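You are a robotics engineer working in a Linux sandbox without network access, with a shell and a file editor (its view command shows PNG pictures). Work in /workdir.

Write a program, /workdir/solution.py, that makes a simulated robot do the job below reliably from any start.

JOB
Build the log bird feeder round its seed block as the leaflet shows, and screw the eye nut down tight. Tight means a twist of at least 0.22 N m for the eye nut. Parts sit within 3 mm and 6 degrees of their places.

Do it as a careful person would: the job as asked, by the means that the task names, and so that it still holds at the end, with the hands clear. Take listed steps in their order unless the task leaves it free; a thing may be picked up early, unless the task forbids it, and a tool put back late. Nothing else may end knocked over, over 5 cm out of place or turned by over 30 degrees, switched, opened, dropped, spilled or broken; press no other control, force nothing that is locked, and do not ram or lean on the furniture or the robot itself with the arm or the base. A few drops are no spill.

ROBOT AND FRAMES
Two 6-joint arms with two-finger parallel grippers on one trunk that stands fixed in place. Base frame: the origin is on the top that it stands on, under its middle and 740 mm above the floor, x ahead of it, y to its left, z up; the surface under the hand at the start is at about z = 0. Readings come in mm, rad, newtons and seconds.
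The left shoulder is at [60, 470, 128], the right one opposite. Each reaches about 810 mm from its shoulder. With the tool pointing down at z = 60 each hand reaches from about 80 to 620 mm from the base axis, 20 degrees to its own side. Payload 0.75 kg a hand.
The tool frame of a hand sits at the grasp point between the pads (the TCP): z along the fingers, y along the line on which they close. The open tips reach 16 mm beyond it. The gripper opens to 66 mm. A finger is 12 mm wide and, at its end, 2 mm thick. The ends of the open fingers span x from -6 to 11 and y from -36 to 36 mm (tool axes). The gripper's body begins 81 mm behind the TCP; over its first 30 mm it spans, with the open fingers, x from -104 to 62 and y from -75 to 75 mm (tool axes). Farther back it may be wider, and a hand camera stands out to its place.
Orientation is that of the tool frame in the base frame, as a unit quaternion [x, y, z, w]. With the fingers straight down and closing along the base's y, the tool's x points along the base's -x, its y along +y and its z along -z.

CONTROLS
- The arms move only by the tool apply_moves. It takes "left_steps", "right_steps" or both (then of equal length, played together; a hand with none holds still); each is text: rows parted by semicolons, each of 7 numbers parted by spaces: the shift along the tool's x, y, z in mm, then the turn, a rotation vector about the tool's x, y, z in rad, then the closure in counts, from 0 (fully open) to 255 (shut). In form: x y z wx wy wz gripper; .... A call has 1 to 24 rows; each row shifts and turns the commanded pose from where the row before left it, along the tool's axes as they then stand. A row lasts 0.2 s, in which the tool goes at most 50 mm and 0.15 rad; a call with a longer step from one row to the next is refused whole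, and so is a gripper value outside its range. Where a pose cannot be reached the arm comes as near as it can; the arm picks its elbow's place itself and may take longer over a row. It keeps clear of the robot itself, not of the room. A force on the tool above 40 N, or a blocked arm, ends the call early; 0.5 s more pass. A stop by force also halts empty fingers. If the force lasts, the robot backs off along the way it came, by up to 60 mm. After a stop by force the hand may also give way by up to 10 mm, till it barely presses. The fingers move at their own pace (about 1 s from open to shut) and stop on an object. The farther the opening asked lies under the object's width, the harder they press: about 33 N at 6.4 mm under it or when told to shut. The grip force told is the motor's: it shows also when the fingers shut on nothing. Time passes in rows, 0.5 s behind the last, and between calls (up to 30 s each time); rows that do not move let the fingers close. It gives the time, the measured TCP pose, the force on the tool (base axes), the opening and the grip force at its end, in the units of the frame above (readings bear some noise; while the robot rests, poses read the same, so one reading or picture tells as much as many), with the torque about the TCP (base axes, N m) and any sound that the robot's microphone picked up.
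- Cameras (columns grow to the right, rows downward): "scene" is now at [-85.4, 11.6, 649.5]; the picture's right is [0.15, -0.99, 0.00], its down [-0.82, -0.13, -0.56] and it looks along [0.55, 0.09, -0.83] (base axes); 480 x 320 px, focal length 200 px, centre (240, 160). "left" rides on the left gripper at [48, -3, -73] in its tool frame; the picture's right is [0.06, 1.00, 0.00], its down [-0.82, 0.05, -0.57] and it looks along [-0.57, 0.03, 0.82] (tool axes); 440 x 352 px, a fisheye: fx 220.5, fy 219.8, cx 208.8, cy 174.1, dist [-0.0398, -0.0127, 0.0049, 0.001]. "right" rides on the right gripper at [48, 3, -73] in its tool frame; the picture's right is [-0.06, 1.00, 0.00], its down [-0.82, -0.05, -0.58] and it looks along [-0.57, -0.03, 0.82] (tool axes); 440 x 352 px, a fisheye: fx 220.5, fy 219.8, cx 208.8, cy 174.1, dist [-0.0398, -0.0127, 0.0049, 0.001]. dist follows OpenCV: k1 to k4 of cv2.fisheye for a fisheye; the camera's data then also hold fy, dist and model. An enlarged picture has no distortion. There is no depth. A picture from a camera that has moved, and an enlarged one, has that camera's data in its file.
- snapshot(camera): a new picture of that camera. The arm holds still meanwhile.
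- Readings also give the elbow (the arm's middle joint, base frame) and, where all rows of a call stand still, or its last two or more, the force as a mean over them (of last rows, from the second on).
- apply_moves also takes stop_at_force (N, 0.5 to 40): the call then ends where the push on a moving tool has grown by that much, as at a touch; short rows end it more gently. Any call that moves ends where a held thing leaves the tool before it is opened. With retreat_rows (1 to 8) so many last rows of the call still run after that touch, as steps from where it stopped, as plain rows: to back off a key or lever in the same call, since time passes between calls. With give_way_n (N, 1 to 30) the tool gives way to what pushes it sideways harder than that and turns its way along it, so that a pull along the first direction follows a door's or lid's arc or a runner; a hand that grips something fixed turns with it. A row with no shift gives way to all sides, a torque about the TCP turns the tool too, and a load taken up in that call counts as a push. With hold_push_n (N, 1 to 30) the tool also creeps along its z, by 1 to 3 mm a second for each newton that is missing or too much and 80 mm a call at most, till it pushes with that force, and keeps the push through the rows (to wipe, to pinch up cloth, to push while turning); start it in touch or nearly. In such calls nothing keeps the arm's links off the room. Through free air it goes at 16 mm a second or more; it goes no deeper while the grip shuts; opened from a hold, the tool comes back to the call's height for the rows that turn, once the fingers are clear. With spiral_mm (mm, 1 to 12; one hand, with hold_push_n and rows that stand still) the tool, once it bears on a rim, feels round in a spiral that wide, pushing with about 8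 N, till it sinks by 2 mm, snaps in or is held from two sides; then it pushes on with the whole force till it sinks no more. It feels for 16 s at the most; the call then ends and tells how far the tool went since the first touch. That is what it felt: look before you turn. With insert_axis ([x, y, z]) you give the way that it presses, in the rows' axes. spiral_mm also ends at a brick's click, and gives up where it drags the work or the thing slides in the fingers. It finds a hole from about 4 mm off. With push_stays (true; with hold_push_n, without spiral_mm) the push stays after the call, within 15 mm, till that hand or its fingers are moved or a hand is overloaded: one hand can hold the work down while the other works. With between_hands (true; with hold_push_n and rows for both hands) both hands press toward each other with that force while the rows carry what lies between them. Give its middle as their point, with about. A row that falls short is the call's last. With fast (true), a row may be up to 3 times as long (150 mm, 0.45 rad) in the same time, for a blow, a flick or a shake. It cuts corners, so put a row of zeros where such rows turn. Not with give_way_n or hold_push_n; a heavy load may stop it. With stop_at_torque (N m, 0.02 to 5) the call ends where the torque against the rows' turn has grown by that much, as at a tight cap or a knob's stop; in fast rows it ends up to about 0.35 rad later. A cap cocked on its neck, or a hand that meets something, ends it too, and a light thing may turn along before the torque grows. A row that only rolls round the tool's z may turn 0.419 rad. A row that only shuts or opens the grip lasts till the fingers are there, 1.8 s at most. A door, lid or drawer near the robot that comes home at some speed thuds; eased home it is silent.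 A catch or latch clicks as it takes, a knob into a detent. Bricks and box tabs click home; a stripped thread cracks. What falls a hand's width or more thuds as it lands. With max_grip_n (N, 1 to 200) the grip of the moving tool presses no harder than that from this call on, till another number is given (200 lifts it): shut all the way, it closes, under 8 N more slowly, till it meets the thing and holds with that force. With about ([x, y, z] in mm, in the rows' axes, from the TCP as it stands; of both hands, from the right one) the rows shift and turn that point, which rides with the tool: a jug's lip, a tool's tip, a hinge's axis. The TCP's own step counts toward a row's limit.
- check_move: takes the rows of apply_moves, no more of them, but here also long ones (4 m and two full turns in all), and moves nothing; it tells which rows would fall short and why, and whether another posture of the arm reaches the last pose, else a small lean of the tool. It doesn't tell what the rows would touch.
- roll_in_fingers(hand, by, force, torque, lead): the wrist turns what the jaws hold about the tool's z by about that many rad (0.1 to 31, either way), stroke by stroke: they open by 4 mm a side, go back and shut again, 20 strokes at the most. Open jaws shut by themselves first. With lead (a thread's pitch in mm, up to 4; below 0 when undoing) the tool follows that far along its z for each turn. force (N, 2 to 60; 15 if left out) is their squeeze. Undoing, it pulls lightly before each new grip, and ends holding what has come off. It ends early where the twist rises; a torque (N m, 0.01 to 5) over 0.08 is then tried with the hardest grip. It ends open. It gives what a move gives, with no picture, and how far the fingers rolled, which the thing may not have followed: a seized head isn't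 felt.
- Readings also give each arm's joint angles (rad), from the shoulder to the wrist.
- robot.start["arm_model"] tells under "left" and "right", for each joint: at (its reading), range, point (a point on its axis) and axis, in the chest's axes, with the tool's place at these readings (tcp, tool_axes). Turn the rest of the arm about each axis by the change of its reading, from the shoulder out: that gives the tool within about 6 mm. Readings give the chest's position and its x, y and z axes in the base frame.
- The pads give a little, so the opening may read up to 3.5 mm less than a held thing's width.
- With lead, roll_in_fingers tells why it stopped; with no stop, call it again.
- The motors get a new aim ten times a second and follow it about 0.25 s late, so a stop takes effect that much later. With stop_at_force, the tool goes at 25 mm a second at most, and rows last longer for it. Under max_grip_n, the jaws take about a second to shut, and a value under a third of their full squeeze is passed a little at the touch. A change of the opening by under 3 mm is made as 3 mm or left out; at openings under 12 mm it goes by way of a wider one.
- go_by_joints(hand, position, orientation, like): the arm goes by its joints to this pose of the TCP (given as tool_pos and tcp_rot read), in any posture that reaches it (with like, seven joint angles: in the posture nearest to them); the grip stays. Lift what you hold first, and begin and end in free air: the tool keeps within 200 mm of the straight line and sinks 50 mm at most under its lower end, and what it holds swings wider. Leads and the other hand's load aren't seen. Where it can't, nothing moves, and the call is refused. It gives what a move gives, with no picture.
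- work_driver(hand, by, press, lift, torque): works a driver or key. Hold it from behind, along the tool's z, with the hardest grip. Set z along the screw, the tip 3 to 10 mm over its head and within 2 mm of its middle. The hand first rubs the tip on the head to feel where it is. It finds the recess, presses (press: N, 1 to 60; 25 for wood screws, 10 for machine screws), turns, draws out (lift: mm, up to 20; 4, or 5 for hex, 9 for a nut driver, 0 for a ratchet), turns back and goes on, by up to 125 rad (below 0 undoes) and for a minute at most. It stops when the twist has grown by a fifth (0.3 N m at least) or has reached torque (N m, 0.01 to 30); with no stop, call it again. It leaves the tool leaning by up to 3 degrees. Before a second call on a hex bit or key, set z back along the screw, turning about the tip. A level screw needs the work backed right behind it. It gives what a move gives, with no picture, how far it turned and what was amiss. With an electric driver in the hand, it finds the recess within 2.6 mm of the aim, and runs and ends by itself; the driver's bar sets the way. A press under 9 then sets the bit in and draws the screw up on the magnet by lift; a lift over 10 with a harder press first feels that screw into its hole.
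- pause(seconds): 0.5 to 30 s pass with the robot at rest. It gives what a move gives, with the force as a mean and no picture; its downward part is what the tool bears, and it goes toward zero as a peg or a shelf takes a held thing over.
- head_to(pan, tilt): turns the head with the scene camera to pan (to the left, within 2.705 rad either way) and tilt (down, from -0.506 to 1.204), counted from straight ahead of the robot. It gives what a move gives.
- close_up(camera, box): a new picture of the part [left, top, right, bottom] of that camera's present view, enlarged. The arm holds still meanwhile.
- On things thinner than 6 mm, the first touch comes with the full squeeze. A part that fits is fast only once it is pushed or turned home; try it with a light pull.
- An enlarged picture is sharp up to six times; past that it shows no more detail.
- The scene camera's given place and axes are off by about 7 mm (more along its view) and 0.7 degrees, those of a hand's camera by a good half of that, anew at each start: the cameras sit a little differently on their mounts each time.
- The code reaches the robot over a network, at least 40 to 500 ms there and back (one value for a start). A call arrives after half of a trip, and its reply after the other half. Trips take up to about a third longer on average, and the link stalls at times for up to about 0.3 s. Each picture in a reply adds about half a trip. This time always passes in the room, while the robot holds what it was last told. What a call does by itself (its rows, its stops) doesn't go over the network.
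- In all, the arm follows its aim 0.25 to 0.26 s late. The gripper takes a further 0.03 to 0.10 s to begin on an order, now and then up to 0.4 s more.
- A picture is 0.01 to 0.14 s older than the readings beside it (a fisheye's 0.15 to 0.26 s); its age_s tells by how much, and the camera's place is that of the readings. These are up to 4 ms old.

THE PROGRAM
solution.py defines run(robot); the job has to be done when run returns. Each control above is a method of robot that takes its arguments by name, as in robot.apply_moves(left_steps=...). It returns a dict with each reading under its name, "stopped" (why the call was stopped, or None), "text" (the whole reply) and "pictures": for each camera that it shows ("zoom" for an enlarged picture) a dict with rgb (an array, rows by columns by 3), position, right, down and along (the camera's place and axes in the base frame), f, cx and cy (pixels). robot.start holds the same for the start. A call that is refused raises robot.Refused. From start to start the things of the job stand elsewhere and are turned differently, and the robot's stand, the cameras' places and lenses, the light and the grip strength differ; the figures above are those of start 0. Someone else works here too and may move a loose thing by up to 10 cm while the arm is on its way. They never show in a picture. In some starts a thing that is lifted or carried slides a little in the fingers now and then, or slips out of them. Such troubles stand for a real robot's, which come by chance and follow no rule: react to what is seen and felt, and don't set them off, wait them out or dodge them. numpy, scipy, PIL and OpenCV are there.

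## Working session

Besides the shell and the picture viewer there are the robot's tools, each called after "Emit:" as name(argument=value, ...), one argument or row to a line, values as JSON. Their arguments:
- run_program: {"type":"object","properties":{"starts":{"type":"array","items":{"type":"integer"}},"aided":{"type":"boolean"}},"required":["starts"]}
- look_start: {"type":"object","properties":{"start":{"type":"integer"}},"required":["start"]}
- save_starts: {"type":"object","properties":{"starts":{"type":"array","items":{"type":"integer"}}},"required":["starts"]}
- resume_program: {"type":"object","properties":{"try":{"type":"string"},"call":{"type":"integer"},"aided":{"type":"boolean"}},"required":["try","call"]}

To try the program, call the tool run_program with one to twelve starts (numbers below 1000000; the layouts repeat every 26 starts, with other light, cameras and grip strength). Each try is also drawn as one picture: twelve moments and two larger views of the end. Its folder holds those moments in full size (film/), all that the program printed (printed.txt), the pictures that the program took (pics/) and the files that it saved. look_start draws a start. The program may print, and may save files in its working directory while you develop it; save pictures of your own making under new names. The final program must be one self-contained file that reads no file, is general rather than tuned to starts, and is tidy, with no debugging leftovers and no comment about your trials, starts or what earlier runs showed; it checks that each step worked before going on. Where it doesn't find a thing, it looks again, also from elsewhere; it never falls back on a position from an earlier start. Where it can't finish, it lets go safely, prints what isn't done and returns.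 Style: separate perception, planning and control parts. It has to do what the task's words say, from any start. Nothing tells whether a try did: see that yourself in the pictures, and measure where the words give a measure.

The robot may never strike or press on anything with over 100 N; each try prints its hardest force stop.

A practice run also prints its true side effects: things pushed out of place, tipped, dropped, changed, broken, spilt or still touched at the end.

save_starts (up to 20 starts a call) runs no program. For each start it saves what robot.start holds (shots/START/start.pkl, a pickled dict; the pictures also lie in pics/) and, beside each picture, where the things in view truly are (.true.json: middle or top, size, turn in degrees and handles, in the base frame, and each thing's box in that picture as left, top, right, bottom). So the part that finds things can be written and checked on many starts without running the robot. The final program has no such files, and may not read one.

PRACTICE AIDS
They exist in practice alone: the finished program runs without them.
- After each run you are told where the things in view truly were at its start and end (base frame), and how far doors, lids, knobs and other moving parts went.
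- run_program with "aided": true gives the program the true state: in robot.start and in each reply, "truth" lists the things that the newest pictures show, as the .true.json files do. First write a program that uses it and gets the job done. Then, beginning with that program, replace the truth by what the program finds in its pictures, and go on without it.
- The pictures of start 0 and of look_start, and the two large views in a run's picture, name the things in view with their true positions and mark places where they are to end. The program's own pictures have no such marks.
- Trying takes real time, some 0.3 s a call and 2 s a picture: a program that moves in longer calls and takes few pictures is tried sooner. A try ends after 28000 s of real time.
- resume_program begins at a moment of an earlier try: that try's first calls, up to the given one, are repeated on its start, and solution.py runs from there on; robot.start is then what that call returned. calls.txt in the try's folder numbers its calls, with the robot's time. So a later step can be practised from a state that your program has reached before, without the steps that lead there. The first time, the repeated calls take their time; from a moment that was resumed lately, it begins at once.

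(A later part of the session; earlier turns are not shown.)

```bash
cd /workdir; ls; wc -l src/*.py exp/*.py
```

```text
build.py
dev.py
dimfit.py
exp
found.pkl
groups.pkl
groups2.pkl
groups3.pkl
kin.py
layouts.py
m.png
m0.png
m1.png
m2.png
mont.py
pics
recs.pkl
runs
shots
solution.py
src
start0
summ.py
t1.py
t10.py
t11.py
t12.py
t13.py
t14.py
t15.py
t16.py
t17.py
t18.py
t19.py
t2.py
t20.py
t21.py
t3.py
t4.py
t5.py
t6.py
t7.py
t8.py
t9.py
   270 src/a_geometry.py
   166 src/b_shapes.py
   113 src/b_tkinds.py
   338 src/c_vision.py
   173 src/d_search.py
    68 src/f_kinematics.py
   328 src/g_planning.py
   247 src/h_control.py
   149 src/i_looks.py
   195 src/j_job.py
    77 exp/dbg.py
    13 exp/direct.py
    23 exp/e1.py
    12 exp/e2.py
    14 exp/e3.py
    30 exp/e4.py
    18 exp/e5.py
    25 exp/e6.py
    25 exp/e7.py
    13 exp/e8.py
    26 exp/simple.py
     6 exp/tell.py
  2329 total
```

```bash
cd /workdir; cat src/a_geometry.py src/b_shapes.py src/b_tkinds.py
```

```text
"""Build the log bird feeder round its seed block and screw the eye nut tight.

The file has five parts: geometry and part shapes, perception (fitting the shapes to
pictures), planning (grasps, reach, free paths), control (moving the arms) and the job.
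Lengths are in mm; a pose is a 4 x 4 matrix.
"""
import collections
import copy
import itertools

import cv2
import numpy as np
from scipy.ndimage import map_coordinates
from scipy.spatial import ConvexHull, cKDTree
from scipy.spatial.transform import Rotation

# ======================================================================================
# Geometry
# ======================================================================================

X, Y, Z = np.eye(3)
DEG = np.pi / 180


def unit(v):
    v = np.asarray(v, float)
    return v / np.maximum(np.linalg.norm(v, axis=-1, keepdims=True), 1e-12)


def rotation(vector):
    return cv2.Rodrigues(np.asarray(vector, float))[0]


def rotvec(matrix):
    return Rotation.from_matrix(matrix[:3, :3]).as_rotvec()


def pose(position=(0, 0, 0), axes=None):
    out = np.eye(4)
    out[:3, 3] = position
    if axes is not None:
        out[:3, :3] = axes
    return out


def shift(x=0.0, y=0.0, z=0.0):
    return pose((x, y, z))


def turn(axis, degrees):
    return pose(axes=rotation(np.asarray(axis, float) * degrees * DEG))


def inverse(p):
    return np.linalg.inv(p)


def carry(p, points):
    """The points, given in the frame of pose p (or of each of several), in the parent frame."""
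    origin = p[:3, 3] if p.ndim == 2 else p[..., None, :3, 3]
    return np.asarray(points, float) @ np.swapaxes(p[..., :3, :3], -1, -2) + origin


def nudge(p, twist):
    """Pose p shifted by twist[:3] and turned by twist[3:] about its own origin."""
    return pose(p[:3, 3] + twist[:3], rotation(twist[3:]) @ p[:3, :3])


def offset(p, origin):
    """The twist that nudges pose origin onto pose p."""
    return np.concatenate([p[:3, 3] - origin[:3, 3], rotvec(p[:3, :3] @ origin[:3, :3].T)])


def apart(p, q):
    """Distance in mm and angle in degrees between two poses."""
    twist = offset(p, q)
    return np.linalg.norm(twist[:3]), np.linalg.norm(twist[3:]) / DEG


def line(start, end, step=5.0):
    """Poses evenly spread from start to end, about so many mm (or half as many degrees) apart."""
    distance, angle = apart(end, start)
    count = int(max(distance, 2 * angle) / step) + 2
    return np.array([nudge(start, share * offset(end, start)) for share in np.linspace(0, 1, count)])


def axes_from(z, x):
    """Right-handed axes with the given z, and their x as near as can be to the given one."""
    z = unit(z)
    x = unit(np.asarray(x, float) - z * np.dot(x, z))
    return np.column_stack([x, np.cross(z, x), z])


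def tilt_of(direction):
    """The angle in degrees between a direction and straight up."""
    return np.arccos(np.clip(unit(direction)[2], -1, 1)) / DEG


def heading(direction):
    return np.arctan2(direction[1], direction[0]) / DEG


def wrapped(degrees, period=360.0):
    return (degrees + period / 2) % period - period / 2


class Solid:
    """A convex piece of one material: the hull of some corner points."""

    def __init__(self, corners, material):
        hull = ConvexHull(corners)
        self.material = material
        self.corners = hull.points[hull.vertices]
        self.triangles = hull.points[hull.simplices]
        self.triangle_normals = hull.equations[:, :3]
        _, first = np.unique(np.round(hull.equations, 4) + 0.0, axis=0, return_index=True)
        self.planes = hull.equations[first]
        self.low, self.high = hull.min_bound, hull.max_bound
        self.edges = []
        for a, others in enumerate(hull.neighbors):
            for k, b in enumerate(others):
                normals = hull.equations[[a, b], :3]
                if a < b and normals[0] @ normals[1] < 0.9999:
                    self.edges.append((*hull.points[np.delete(hull.simplices[a], k)], *normals))

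    def depth(self, points):
        """How far the points lie inside (negative outside)."""
        return -(points @ self.planes[:, :3].T + self.planes[:, 3]).max(axis=1)

    def entry(self, eye, rays):
        """For each ray from the eye, the multiple of it at which it enters (inf: it misses)."""
        gap = -(self.planes[:, :3] @ eye + self.planes[:, 3])
        rate = rays @ self.planes[:, :3].T
        rate[np.abs(rate) < 1e-9] = 1e-9
        reach = gap / rate
        enter = np.where(rate < 0, reach, 0).max(axis=1)
        leave = np.where(rate > 0, reach, np.inf).min(axis=1)
        return np.where(enter < leave, enter, np.inf)


class Shape:
    """A union of solids, sampled for its visible edges and for its skin."""

    def __init__(self, solids, marks=(), step=3.0, creases=True):
        self.solids = solids
        self.corners = np.vstack([s.corners for s in solids])
        self.low, self.high = self.corners.min(axis=0), self.corners.max(axis=0)
        self._sample_edges(marks, step)
        self._sample_skin(step)
        self.sharp &= creases

    def _covered(self, points, own):
        inside = np.zeros(len(points), bool)
        for solid in self.solids:
            if solid is not own:
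                inside |= solid.depth(points) > 0
        return inside

    def _sample_edges(self, marks, step):
        """Each sample: point, tangent, the two face normals, its length and its material."""
        blocks = []
        for solid in [*self.solids, None]:
            rows = []
            for a, b, n1, n2 in (solid.edges if solid else marks):
                length = np.linalg.norm(b - a)
                count = max(1, int(round(length / step)))
                for t in (np.arange(count) + 0.5) / count:
                    rows.append([*(a + t * (b - a)), *unit(b - a), *n1, *n2, length / count,
                                 solid.material if solid else ANY])
            if rows:
                rows = np.array(rows)
                point, n1, n2 = rows[:, 0:3], rows[:, 6:9], rows[:, 9:12]
                if solid:
                    rows = rows[~self._covered(point + 0.3 * n1 - 0.1 * n2, solid)
                                & ~self._covered(point + 0.3 * n2 - 0.1 * n1, solid)]
                blocks.append(rows)
        rows = np.vstack(blocks)
        self.points, self.tangents = rows[:, 0:3], rows[:, 3:6]
        self.normals = rows[:, 6:9], rows[:, 9:12]
        self.lengths, self.materials = rows[:, 12], rows[:, 13].astype(int)
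        self.sharp = (np.sum(rows[:, 6:9] * rows[:, 9:12], axis=1) < 0.8) | (self.materials == ANY)

    def _sample_skin(self, step):
        random = np.random.default_rng(0)
        blocks = []
        for solid in self.solids:
            a, b, c = solid.triangles.transpose(1, 0, 2)
            area = np.linalg.norm(np.cross(b - a, c - a), axis=1) / 2
            pick = random.choice(len(area), int(4 * area.sum() / step ** 2) + 8, p=area / area.sum())
            points = np.einsum('nk,nkj->nj', random.dirichlet([1, 1, 1], len(pick)), solid.triangles[pick])
            normals = solid.triangle_normals[pick]
            rows = np.column_stack([points, normals, np.full(len(pick), solid.material)])
            blocks.append(rows[~self._covered(points + 0.3 * normals, solid)])
        rows = np.vstack(blocks)
        rows = rows[np.sort(np.unique(np.floor(rows[:, :3] / step), axis=0, return_index=True)[1])]
        rows = random.permutation(rows)
        self.skin, self.skin_normals, self.skin_materials = rows[:, :3], rows[:, 3:6], rows[:, 6].astype(int)

    def distance(self, points):
        """A lower bound of how far the points lie outside."""
        return np.min([-solid.depth(points) for solid in self.solids], axis=0)

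    def dots(self, spacing):
        """Points about so far apart that cover the surface, its edges included."""
        points = np.vstack([self.corners, self.points[self.sharp], self.skin])
        tree, open_ = cKDTree(points), np.ones(len(points), bool)
        chosen = []
        for k in range(len(points)):
            if open_[k]:
                chosen.append(k)
                open_[tree.query_ball_point(points[k], 0.8 * spacing)] = False
        return points[chosen]

    def outline(self, eye):
        """Indices of the edge samples that face the eye, and which of them are silhouette."""
        toward = eye - self.points
        front = [np.sum(toward * n, axis=1) > 0 for n in self.normals]
        rim = front[0] != front[1]
        index = np.flatnonzero(rim | (self.sharp & front[0]))
        return index, rim[index]

    def entry(self, eye, rays):
        """The multiple of each ray at which it first meets the shape, and the material there."""
        nearest = np.full(len(rays), np.inf)
        material = np.full(len(rays), ANY)
        safe = np.where(np.abs(rays) < 1e-9, 1e-9, rays)

        def through_box(box, among):
            a, b = (box.low - eye) / safe[among], (box.high - eye) / safe[among]
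            leave = np.maximum(a, b).min(axis=1)
            return among[(np.minimum(a, b).max(axis=1) <= leave) & (leave > 0)]

        near = through_box(self, np.arange(len(rays)))
        for solid in self.solids if len(near) else ():
            index = through_box(solid, near)
            if len(index):
                reach = solid.entry(eye, rays[index])
                closer = reach < nearest[index]
                nearest[index[closer]], material[index[closer]] = reach[closer], solid.material
        return nearest, material


class Backdrop(Shape):
    """A shape that hides nothing: it counts as lying behind all else."""

    def entry(self, eye, rays):
        reach, material = super().entry(eye, rays)
        return 2 * reach, material


def block(low, high):
    return np.array(list(itertools.product(*zip(low, high))), float)


def circle(radius, count=32):
    angle = (np.arange(count) + 0.5) * 2 * np.pi / count
    return radius * np.column_stack([np.cos(angle), np.sin(angle)])


def extrude(section, axis, start, end):
    """Corners of a prism: a 2-D section in the other two axes, drawn along one axis."""
    return np.vstack([np.insert(np.asarray(section, float), axis, at, axis=1) for at in (start, end)])


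def rim_marks(radius, height, facing):
    """The rim of a round hole in a level face, as edges."""
    ring = np.insert(circle(radius, 20), 2, height, axis=1)
    return [(a, b, facing * Z, facing * Z) for a, b in zip(ring, np.roll(ring, 1, axis=0))]


# ======================================================================================
# The shapes of the parts
# ======================================================================================

WOOD, BOARD, RED, COPPER, SEED, ROOFING, STEEL, TRAY, MAT, PAPER, BLACK, ANY = range(12)

DIM = dict(log_r=11.0, log_half=67.4, notch_at=45.0, notch_half=10.5, flat=7.8,
           floor_half=85.0, floor_top=14.0, sill_z=19.0, rod_r=2.9, rod_top=205.7, thread_z=186.0,
           seed_r=27.0, seed_half=37.5, seed_bore=4.4,
           gable_t=6.0, gable_half=67.4, gable_eave=11.2, gable_top=50.0,
           ridge_w=11.0, ridge_half=80.0, ridge_h=21.0, roof_half=78.2, roof_w=88.0, roof_drop=72.0, roof_t=6.2,
           roof_z=21.9, roof_hole=4.4,
           collar_r0=14.0, collar_r1=11.0, collar_h=9.0, collar_bore=3.75,
           boss_r=9.0, boss_h=11.0, ring_r=13.3, ring_t=3.5, ring_z=26.0,
           tray_foot=2.7, tray_top=10.7, rail_top=18.2, rack_x=115.0, rack_y=150.0, rack_rail_x=105.5, rail_half=9.5,
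           tray_x=125.0, tray_y=150.0, tray_rail_x=-45.0, tray_rail_y=-110.0, tray_rail_half=38.0,
           leaf_half=210.0, leaf_back=137.0, leaf_top=263.0, leaf_t=4.0, leaf_base=193.0, leaf_rib=125.0, leaf_rib_top=0.85,
           peg_x=88.0, peg_y0=-111.0, peg_y1=-20.0, peg_y2=60.0, peg_r=2.3, peg_top=17.5,
           tip_z=16.0, tip_a=-1.7, tip_b=8.4, tip_t=1.55, fa=-17.4, fb=17.4, fi=4.35, fo=21.6)


def log_pieces(top_notches=True, lower=-np.inf):
    """Corner sets of a log along x, with a flat notch above and below near each end."""
    d = DIM
    whole = circle(d['log_r'])
    cut = []
    for a, b in zip(whole, np.roll(whole, -1, axis=0)):
        top = d['flat'] if top_notches else np.inf
        if -d['flat'] <= a[1] <= top:
            cut.append(a)
        for level in (-d['flat'], top):
            if (a[1] - level) * (b[1] - level) < 0:
                cut.append(a + (b - a) * (level - a[1]) / (b[1] - a[1]))
    inner, outer = d['notch_at'] - d['notch_half'], d['notch_at'] + d['notch_half']
    stops = [-d['log_half'], -outer, -inner, inner, outer, d['log_half']]
    pieces = [extrude(cut if k % 2 else whole, 0, stops[k], stops[k + 1]) for k in range(5)]
    for piece in pieces:
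        piece[:, 2] = np.maximum(piece[:, 2], lower)
    return pieces


def log_shape():
    return Shape([Solid(p, WOOD) for p in log_pieces()])


def gable_shape():
    d = DIM
    h = d['gable_half']
    board = extrude([(-h, 0), (h, 0), (h, d['gable_eave']), (0, d['gable_top']), (-h, d['gable_eave'])],
                    1, -d['gable_t'], d['gable_t'])
    return Shape([Solid(p, WOOD) for p in log_pieces(top_notches=False)] + [Solid(board, RED)])


def floor_shape():
    d = DIM
    h = d['floor_half']
    solids = [Solid(block((-h, -h, 0), (h, h, d['floor_top'])), BOARD),
              Solid(extrude(circle(d['rod_r'], 16), 2, d['floor_top'], d['rod_top']), STEEL)]
    for side in (-1, 1):
        solids += [Solid(p + (0, side * d['notch_at'], d['sill_z']), WOOD)
                   for p in log_pieces(lower=d['floor_top'] - d['sill_z'] - 0.5)]
    return Shape(solids)


def seed_shape():
    d = DIM
    h = d['seed_half']
    return Shape([Solid(extrude(circle(d['seed_r'], 48), 2, -h, h), SEED)],
                 rim_marks(d['seed_bore'], h, 1) + rim_marks(d['seed_bore'], -h, -1))


def roof_shape():
    """The ridge runs along x; the origin is the middle of the hole in its top face."""
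    d = DIM
    solids = [Solid(block((-d['ridge_half'], -d['ridge_w'], -d['ridge_h']), (d['ridge_half'], d['ridge_w'], 0)), WOOD)]
    inner = np.array([d['ridge_w'], -d['roof_z']])
    slope = unit(np.array([d['roof_w'], -d['roof_drop'] + 0.87 * d['roof_t']]) - inner)
    down = np.array([slope[1], -slope[0]]) * d['roof_t']
    outer = inner + slope * (d['roof_w'] - inner[0]) / slope[0]
    for side in (-1, 1):
        section = np.array([inner, outer, outer + down, inner + down]) * (side, 1)
        solids.append(Solid(extrude(section, 0, -d['roof_half'], d['roof_half']), ROOFING))
    return Shape(solids, rim_marks(d['roof_hole'], 0, 1))


def collar_shape():
    """The origin is the middle of the wide face."""
    d = DIM
    cone = np.vstack([np.insert(circle(d['collar_r0']), 2, 0, axis=1),
                      np.insert(circle(d['collar_r1']), 2, d['collar_h'], axis=1)])
    return Shape([Solid(cone, COPPER)],
                 rim_marks(d['collar_bore'], d['collar_h'], 1) + rim_marks(d['collar_bore'], 0, -1), step=2.0)


def nut_shape():
    """The origin is the mouth of the thread; the ring stands in the x-z plane."""
    d = DIM
    solids = [Solid(extrude(circle(d['boss_r']), 2, 0, d['boss_h']), STEEL)]
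    tube = np.insert(circle(d['ring_t'], 16), 2, 0, axis=1) + (d['ring_r'], 0, 0)
    cuts = [carry(shift(z=d['ring_z']) @ turn(Y, a), tube) for a in np.linspace(0, 360, 25)]
    solids += [Solid(np.vstack(pair), STEEL) for pair in zip(cuts, cuts[1:])]
    return Shape(solids, step=2.0)


def rack_shape(loaded=False):
    d = DIM
    solids = [Solid(block((-d['rack_x'], -d['rack_y'], d['tray_foot']), (d['rack_x'], d['rack_y'], d['tray_top'])), TRAY)]
    for y in (a + b * d['notch_at'] for a in (-76, 76) for b in (-1, 1)):
        solids.append(Solid(block((-d['rack_rail_x'], y - d['rail_half'], d['tray_top']),
                                  (d['rack_rail_x'], y + d['rail_half'], d['rail_top'])), TRAY))
    for x, y in itertools.product(range(-88, 89, 44), (-76, 76)) if loaded else ():
        log = extrude(circle(d['log_r'], 16) + (x, d['rail_top'] + d['flat']), 1, y - d['log_half'], y + d['log_half'])
        solids.append(Solid(log, WOOD))
    return Shape(solids, step=4.0)


def tray_shape():
    d = DIM
    solids = [Solid(block((-d['tray_x'], -d['tray_y'], d['tray_foot']), (d['tray_x'], d['tray_y'], d['tray_top'])), TRAY)]
    y, h = d['tray_rail_y'], d['tray_rail_half']
    for x in (d['tray_rail_x'] + b * d['notch_at'] for b in (-1, 1)):
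        solids.append(Solid(block((x - d['rail_half'], y - h, d['tray_top']), (x + d['rail_half'], y + h, d['rail_top'])), TRAY))
    for y in (d['peg_y0'], d['peg_y1'], d['peg_y2']):
        solids.append(Solid(extrude(circle(d['peg_r'], 12) + (d['peg_x'], y), 2, d['tray_top'], d['peg_top']), TRAY))
    return Shape(solids, step=4.0)


def leaflet_shape():
    """The sheet leans back from its foot line, which runs along y through the origin."""
    d = DIM
    section = [(0, 0), (-d['leaf_t'], 0), (-d['leaf_back'], d['leaf_top']), (-d['leaf_back'] - d['leaf_t'], d['leaf_top'] - 1)]
    rib = [(-d['leaf_t'], 0), (10 - d['leaf_base'], 0), np.multiply(section[-1], d['leaf_rib_top'])]
    pieces = [extrude(section, 1, -d['leaf_half'], d['leaf_half']),
              block((-d['leaf_base'], -d['leaf_half'], 0), (-d['leaf_t'], d['leaf_half'], 2))]
    pieces += [extrude(rib, 1, side * d['leaf_rib'] - 2, side * d['leaf_rib'] + 2) for side in (-1, 1)]
    return Shape([Solid(piece, PAPER) for piece in pieces], step=6.0)


def finger_sections(side):
    d = DIM
    rows = [(d['tip_z'], d['tip_a'], d['tip_b'], 0.0, d['tip_t']), (-29.0, d['fa'], d['fb'], d['fi'], d['fo']),
            (-41.0, -22.0, 29.0, 5.3, 26.0), (-56.0, -25.0, 30.0, 6.5, 28.0), (-77.0, -17.0, 22.0, 6.5, 28.0)]
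    return [block((a, inner, z), (b, outer, z)) * (1, side, 1) for z, a, b, inner, outer in rows]


def fingertip_shape(side):
    return Shape([Solid(np.vstack(finger_sections(side)[:2]), BLACK)], step=2.0, creases=False)


def finger_root_shape(side):
    sections = finger_sections(side)
    return Shape([Solid(np.vstack(pair), BLACK) for pair in zip(sections[1:], sections[2:])], step=6.0)


def palm_shape():
    boxes = [((-17, -76, -102), (23, 76, -77)), ((-35, -30, -142), (20, 30, -98)),
             ((-108, -24, -142), (-34, 24, -95)), ((-35, -35, -215), (35, 35, -140)),
             ((20, -9, -97), (62, 9, -74))]
    return Shape([Solid(block(*b), BLACK) for b in boxes], step=8.0)


def limb_shape():
    """The upper arm or the forearm, along z from the joint that carries it."""
    return Shape([Solid(extrude(circle(42, 8), 2, -20, 320), BLACK)], step=12.0)


# ======================================================================================
# The kinds of parts: where they belong, how they can lie, and how they can be held
# ======================================================================================

TIPS = {side: fingertip_shape(side) for side in (-1, 1)}
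ROOTS = {side: finger_root_shape(side) for side in (-1, 1)}
PALM, LIMB = palm_shape(), limb_shape()
PAD_X = 3.3
FULL_OPENING = 66.0


def grasp(point, pitch, flip, depth, yaw=0.0, roll=0.0):
    """A tool pose that closes along y on a point, leaning toward +x by pitch.

    The fingertips reach depth beyond the point. With flip 0 the camera is on the upper side.
    """
    return (shift(*point) @ turn(Z, yaw) @ turn(X, roll) @ turn(Y, 180 + pitch) @ turn(Z, flip)
            @ shift(x=-PAD_X, z=depth - DIM['tip_z']))


class Kind:
    """What all parts of one kind share.

    count: how many there are; rests: the ways it can lie, and wobble: by how many degrees they
    may be off; alike: the turns that leave it looking the same; seated: those that its seat
    allows; grasps: rows of tool pose, width between the fingers and cost; squeeze: the grip force;
    mouth: the height at which the rod enters it; looks: the shape that it is recognised by.
    """

    def __init__(self, name, shape, count=1, rests=(), wobble=0.05, alike=(np.eye(4),), seated=None,
                 grasps=(), squeeze=20.0, mouth=None, looks=None):
        self.name, self.shape, self.count, self.wobble, self.squeeze = name, shape, count, wobble, squeeze
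        self.mouth, self.looks = mouth, looks or shape
        self.rests = np.array([shift(z=-carry(rest, shape.corners)[:, 2].min()) @ rest for rest in rests] or [np.eye(4)])
        self.alike = np.array(alike)
        self.seated = self.alike if seated is None else np.array(seated)
        self.tools, self.widths, self.costs = (np.array([row[k] for row in grasps]) for k in range(3))
        self.dots = shape.dots(np.clip(np.ptp(shape.corners, axis=0).max() / 14, 4, 10))


def spins(count):
    return [turn(Z, 360 * k / count) for k in range(count)]


def either_way_up(turns):
    return turns + [t @ turn(X, 180) for t in turns]


def log_grasps():
    return [(grasp((along, 0, 0), pitch, flip, depth, roll=roll), 22.0,
             (along / 32) ** 2 + (roll / 25) ** 2 + (pitch / 50) ** 2 + (9 - depth) / 4)
            for along in (0, 12, 22, 30, 60) for pitch in (-30, -15, 0, 15, 25, 32, 39, 46, 54)
            for roll in (-50, -40, -30, -20, -10, 0, 10, 20, 30, 40, 50) for flip in (0, 180) for depth in (5, 8)]


def gable_grasps():
    return [(grasp((along, 0, 25 - 0.2 * along), pitch, flip, 7), 12.0, (along / 20) ** 2 + (pitch / 50) ** 2)
            for along in (0, 12, 24) for pitch in range(-60, 61, 6) for flip in (0, 180)]


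def seed_grasps():
    return [(grasp((0, 0, height), pitch, flip, depth), 54.0, ((pitch - 60) / 30) ** 2 + (9 - depth) / 4 + height / 40)
            for height in (0, 12, 24) for pitch in range(42, 91, 6) for flip in (0, 180) for depth in (5, 9)]


def roof_grasps():
    return [(grasp((along, 0, -10), pitch, flip, 6), 22.0, (along / 25) ** 2 + (pitch / 60) ** 2)
            for along in (0, 12, 24, 40) for pitch in range(24, 85, 6) for flip in (0, 180)]


def collar_grasps():
    return [(grasp((0, 0, 7), pitch, flip, 3), 27.0, ((pitch - 30) / 20) ** 2)
            for pitch in range(20, 56, 5) for flip in (0, 180)]


def nut_grasps():
    by_boss = [(grasp((0, 0, 4.5), pitch, flip, depth, yaw=yaw), 18.0, 0.5 + (6 - depth) / 3)
               for yaw in (-90, 90) for pitch in range(70, 131, 6) for flip in (0, 180) for depth in (3, 6)]
    by_ring = [(grasp((0, 0, DIM['ring_z']), pitch, flip, depth), 7.0, ((pitch - 35) / 30) ** 2 + (10 - depth) / 8)
               for pitch in range(20, 66, 5) for flip in (0, 180) for depth in (0, 10)]
    return by_boss + by_ring


UPRIGHT = np.eye(4)
FLOOR = Kind('floor', floor_shape(), alike=spins(2))
RACK = Kind('log rack', rack_shape(), alike=spins(2), looks=rack_shape(loaded=True))
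PARTS_TRAY = Kind('tray', tray_shape())
LEAFLET = Kind('leaflet', leaflet_shape())
SEED_BLOCK = Kind('seed block', seed_shape(), 1, [UPRIGHT, turn(X, 90)], 4.0, either_way_up(spins(36)),
                  grasps=seed_grasps(), squeeze=12.0, mouth=-DIM['seed_half'])
LOG = Kind('log', log_shape(), 10, [UPRIGHT], 3.0, either_way_up(spins(2)), grasps=log_grasps())
GABLE = Kind('gable', gable_shape(), 2, [UPRIGHT, turn(X, 96)], 5.0, spins(2), grasps=gable_grasps())
ROOF = Kind('roof', roof_shape(), 1, [UPRIGHT], 5.0, spins(2), grasps=roof_grasps(), squeeze=30.0, mouth=-DIM['ridge_h'])
COLLAR = Kind('collar', collar_shape(), 1, [UPRIGHT, turn(X, 180)], 4.0, spins(36), grasps=collar_grasps(), squeeze=10.0,
              mouth=0.0)
NUT = Kind('eye nut', nut_shape(), 1, [UPRIGHT, turn(X, 100)], 10.0, spins(2), seated=spins(36), grasps=nut_grasps(),
           mouth=0.0)
KINDS = (LEAFLET, RACK, FLOOR, GABLE, ROOF, PARTS_TRAY, SEED_BLOCK, LOG, COLLAR, NUT)
FIXTURES = (LEAFLET, FLOOR, PARTS_TRAY, RACK)


def assembly():
    """The leaflet's steps: each a kind of part and its seats in the floor's frame."""
    d = DIM
    steps = [(SEED_BLOCK, [shift(z=d['floor_top'] + d['seed_half'])])]
    for layer in range(1, 7):
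        height = d['sill_z'] + 2 * d['flat'] * layer
        seats = [turn(Z, 90 * (layer % 2)) @ shift(0, side * d['notch_at'], height) for side in (-1, 1)]
        steps.append((LOG if layer < 6 else GABLE, seats))
    ridge = height + d['gable_top'] + 22.7
    return steps + [(ROOF, [shift(z=ridge) @ turn(Z, 90)]), (COLLAR, [shift(z=ridge)]), (NUT, [shift(z=d['rod_top'])])]
```

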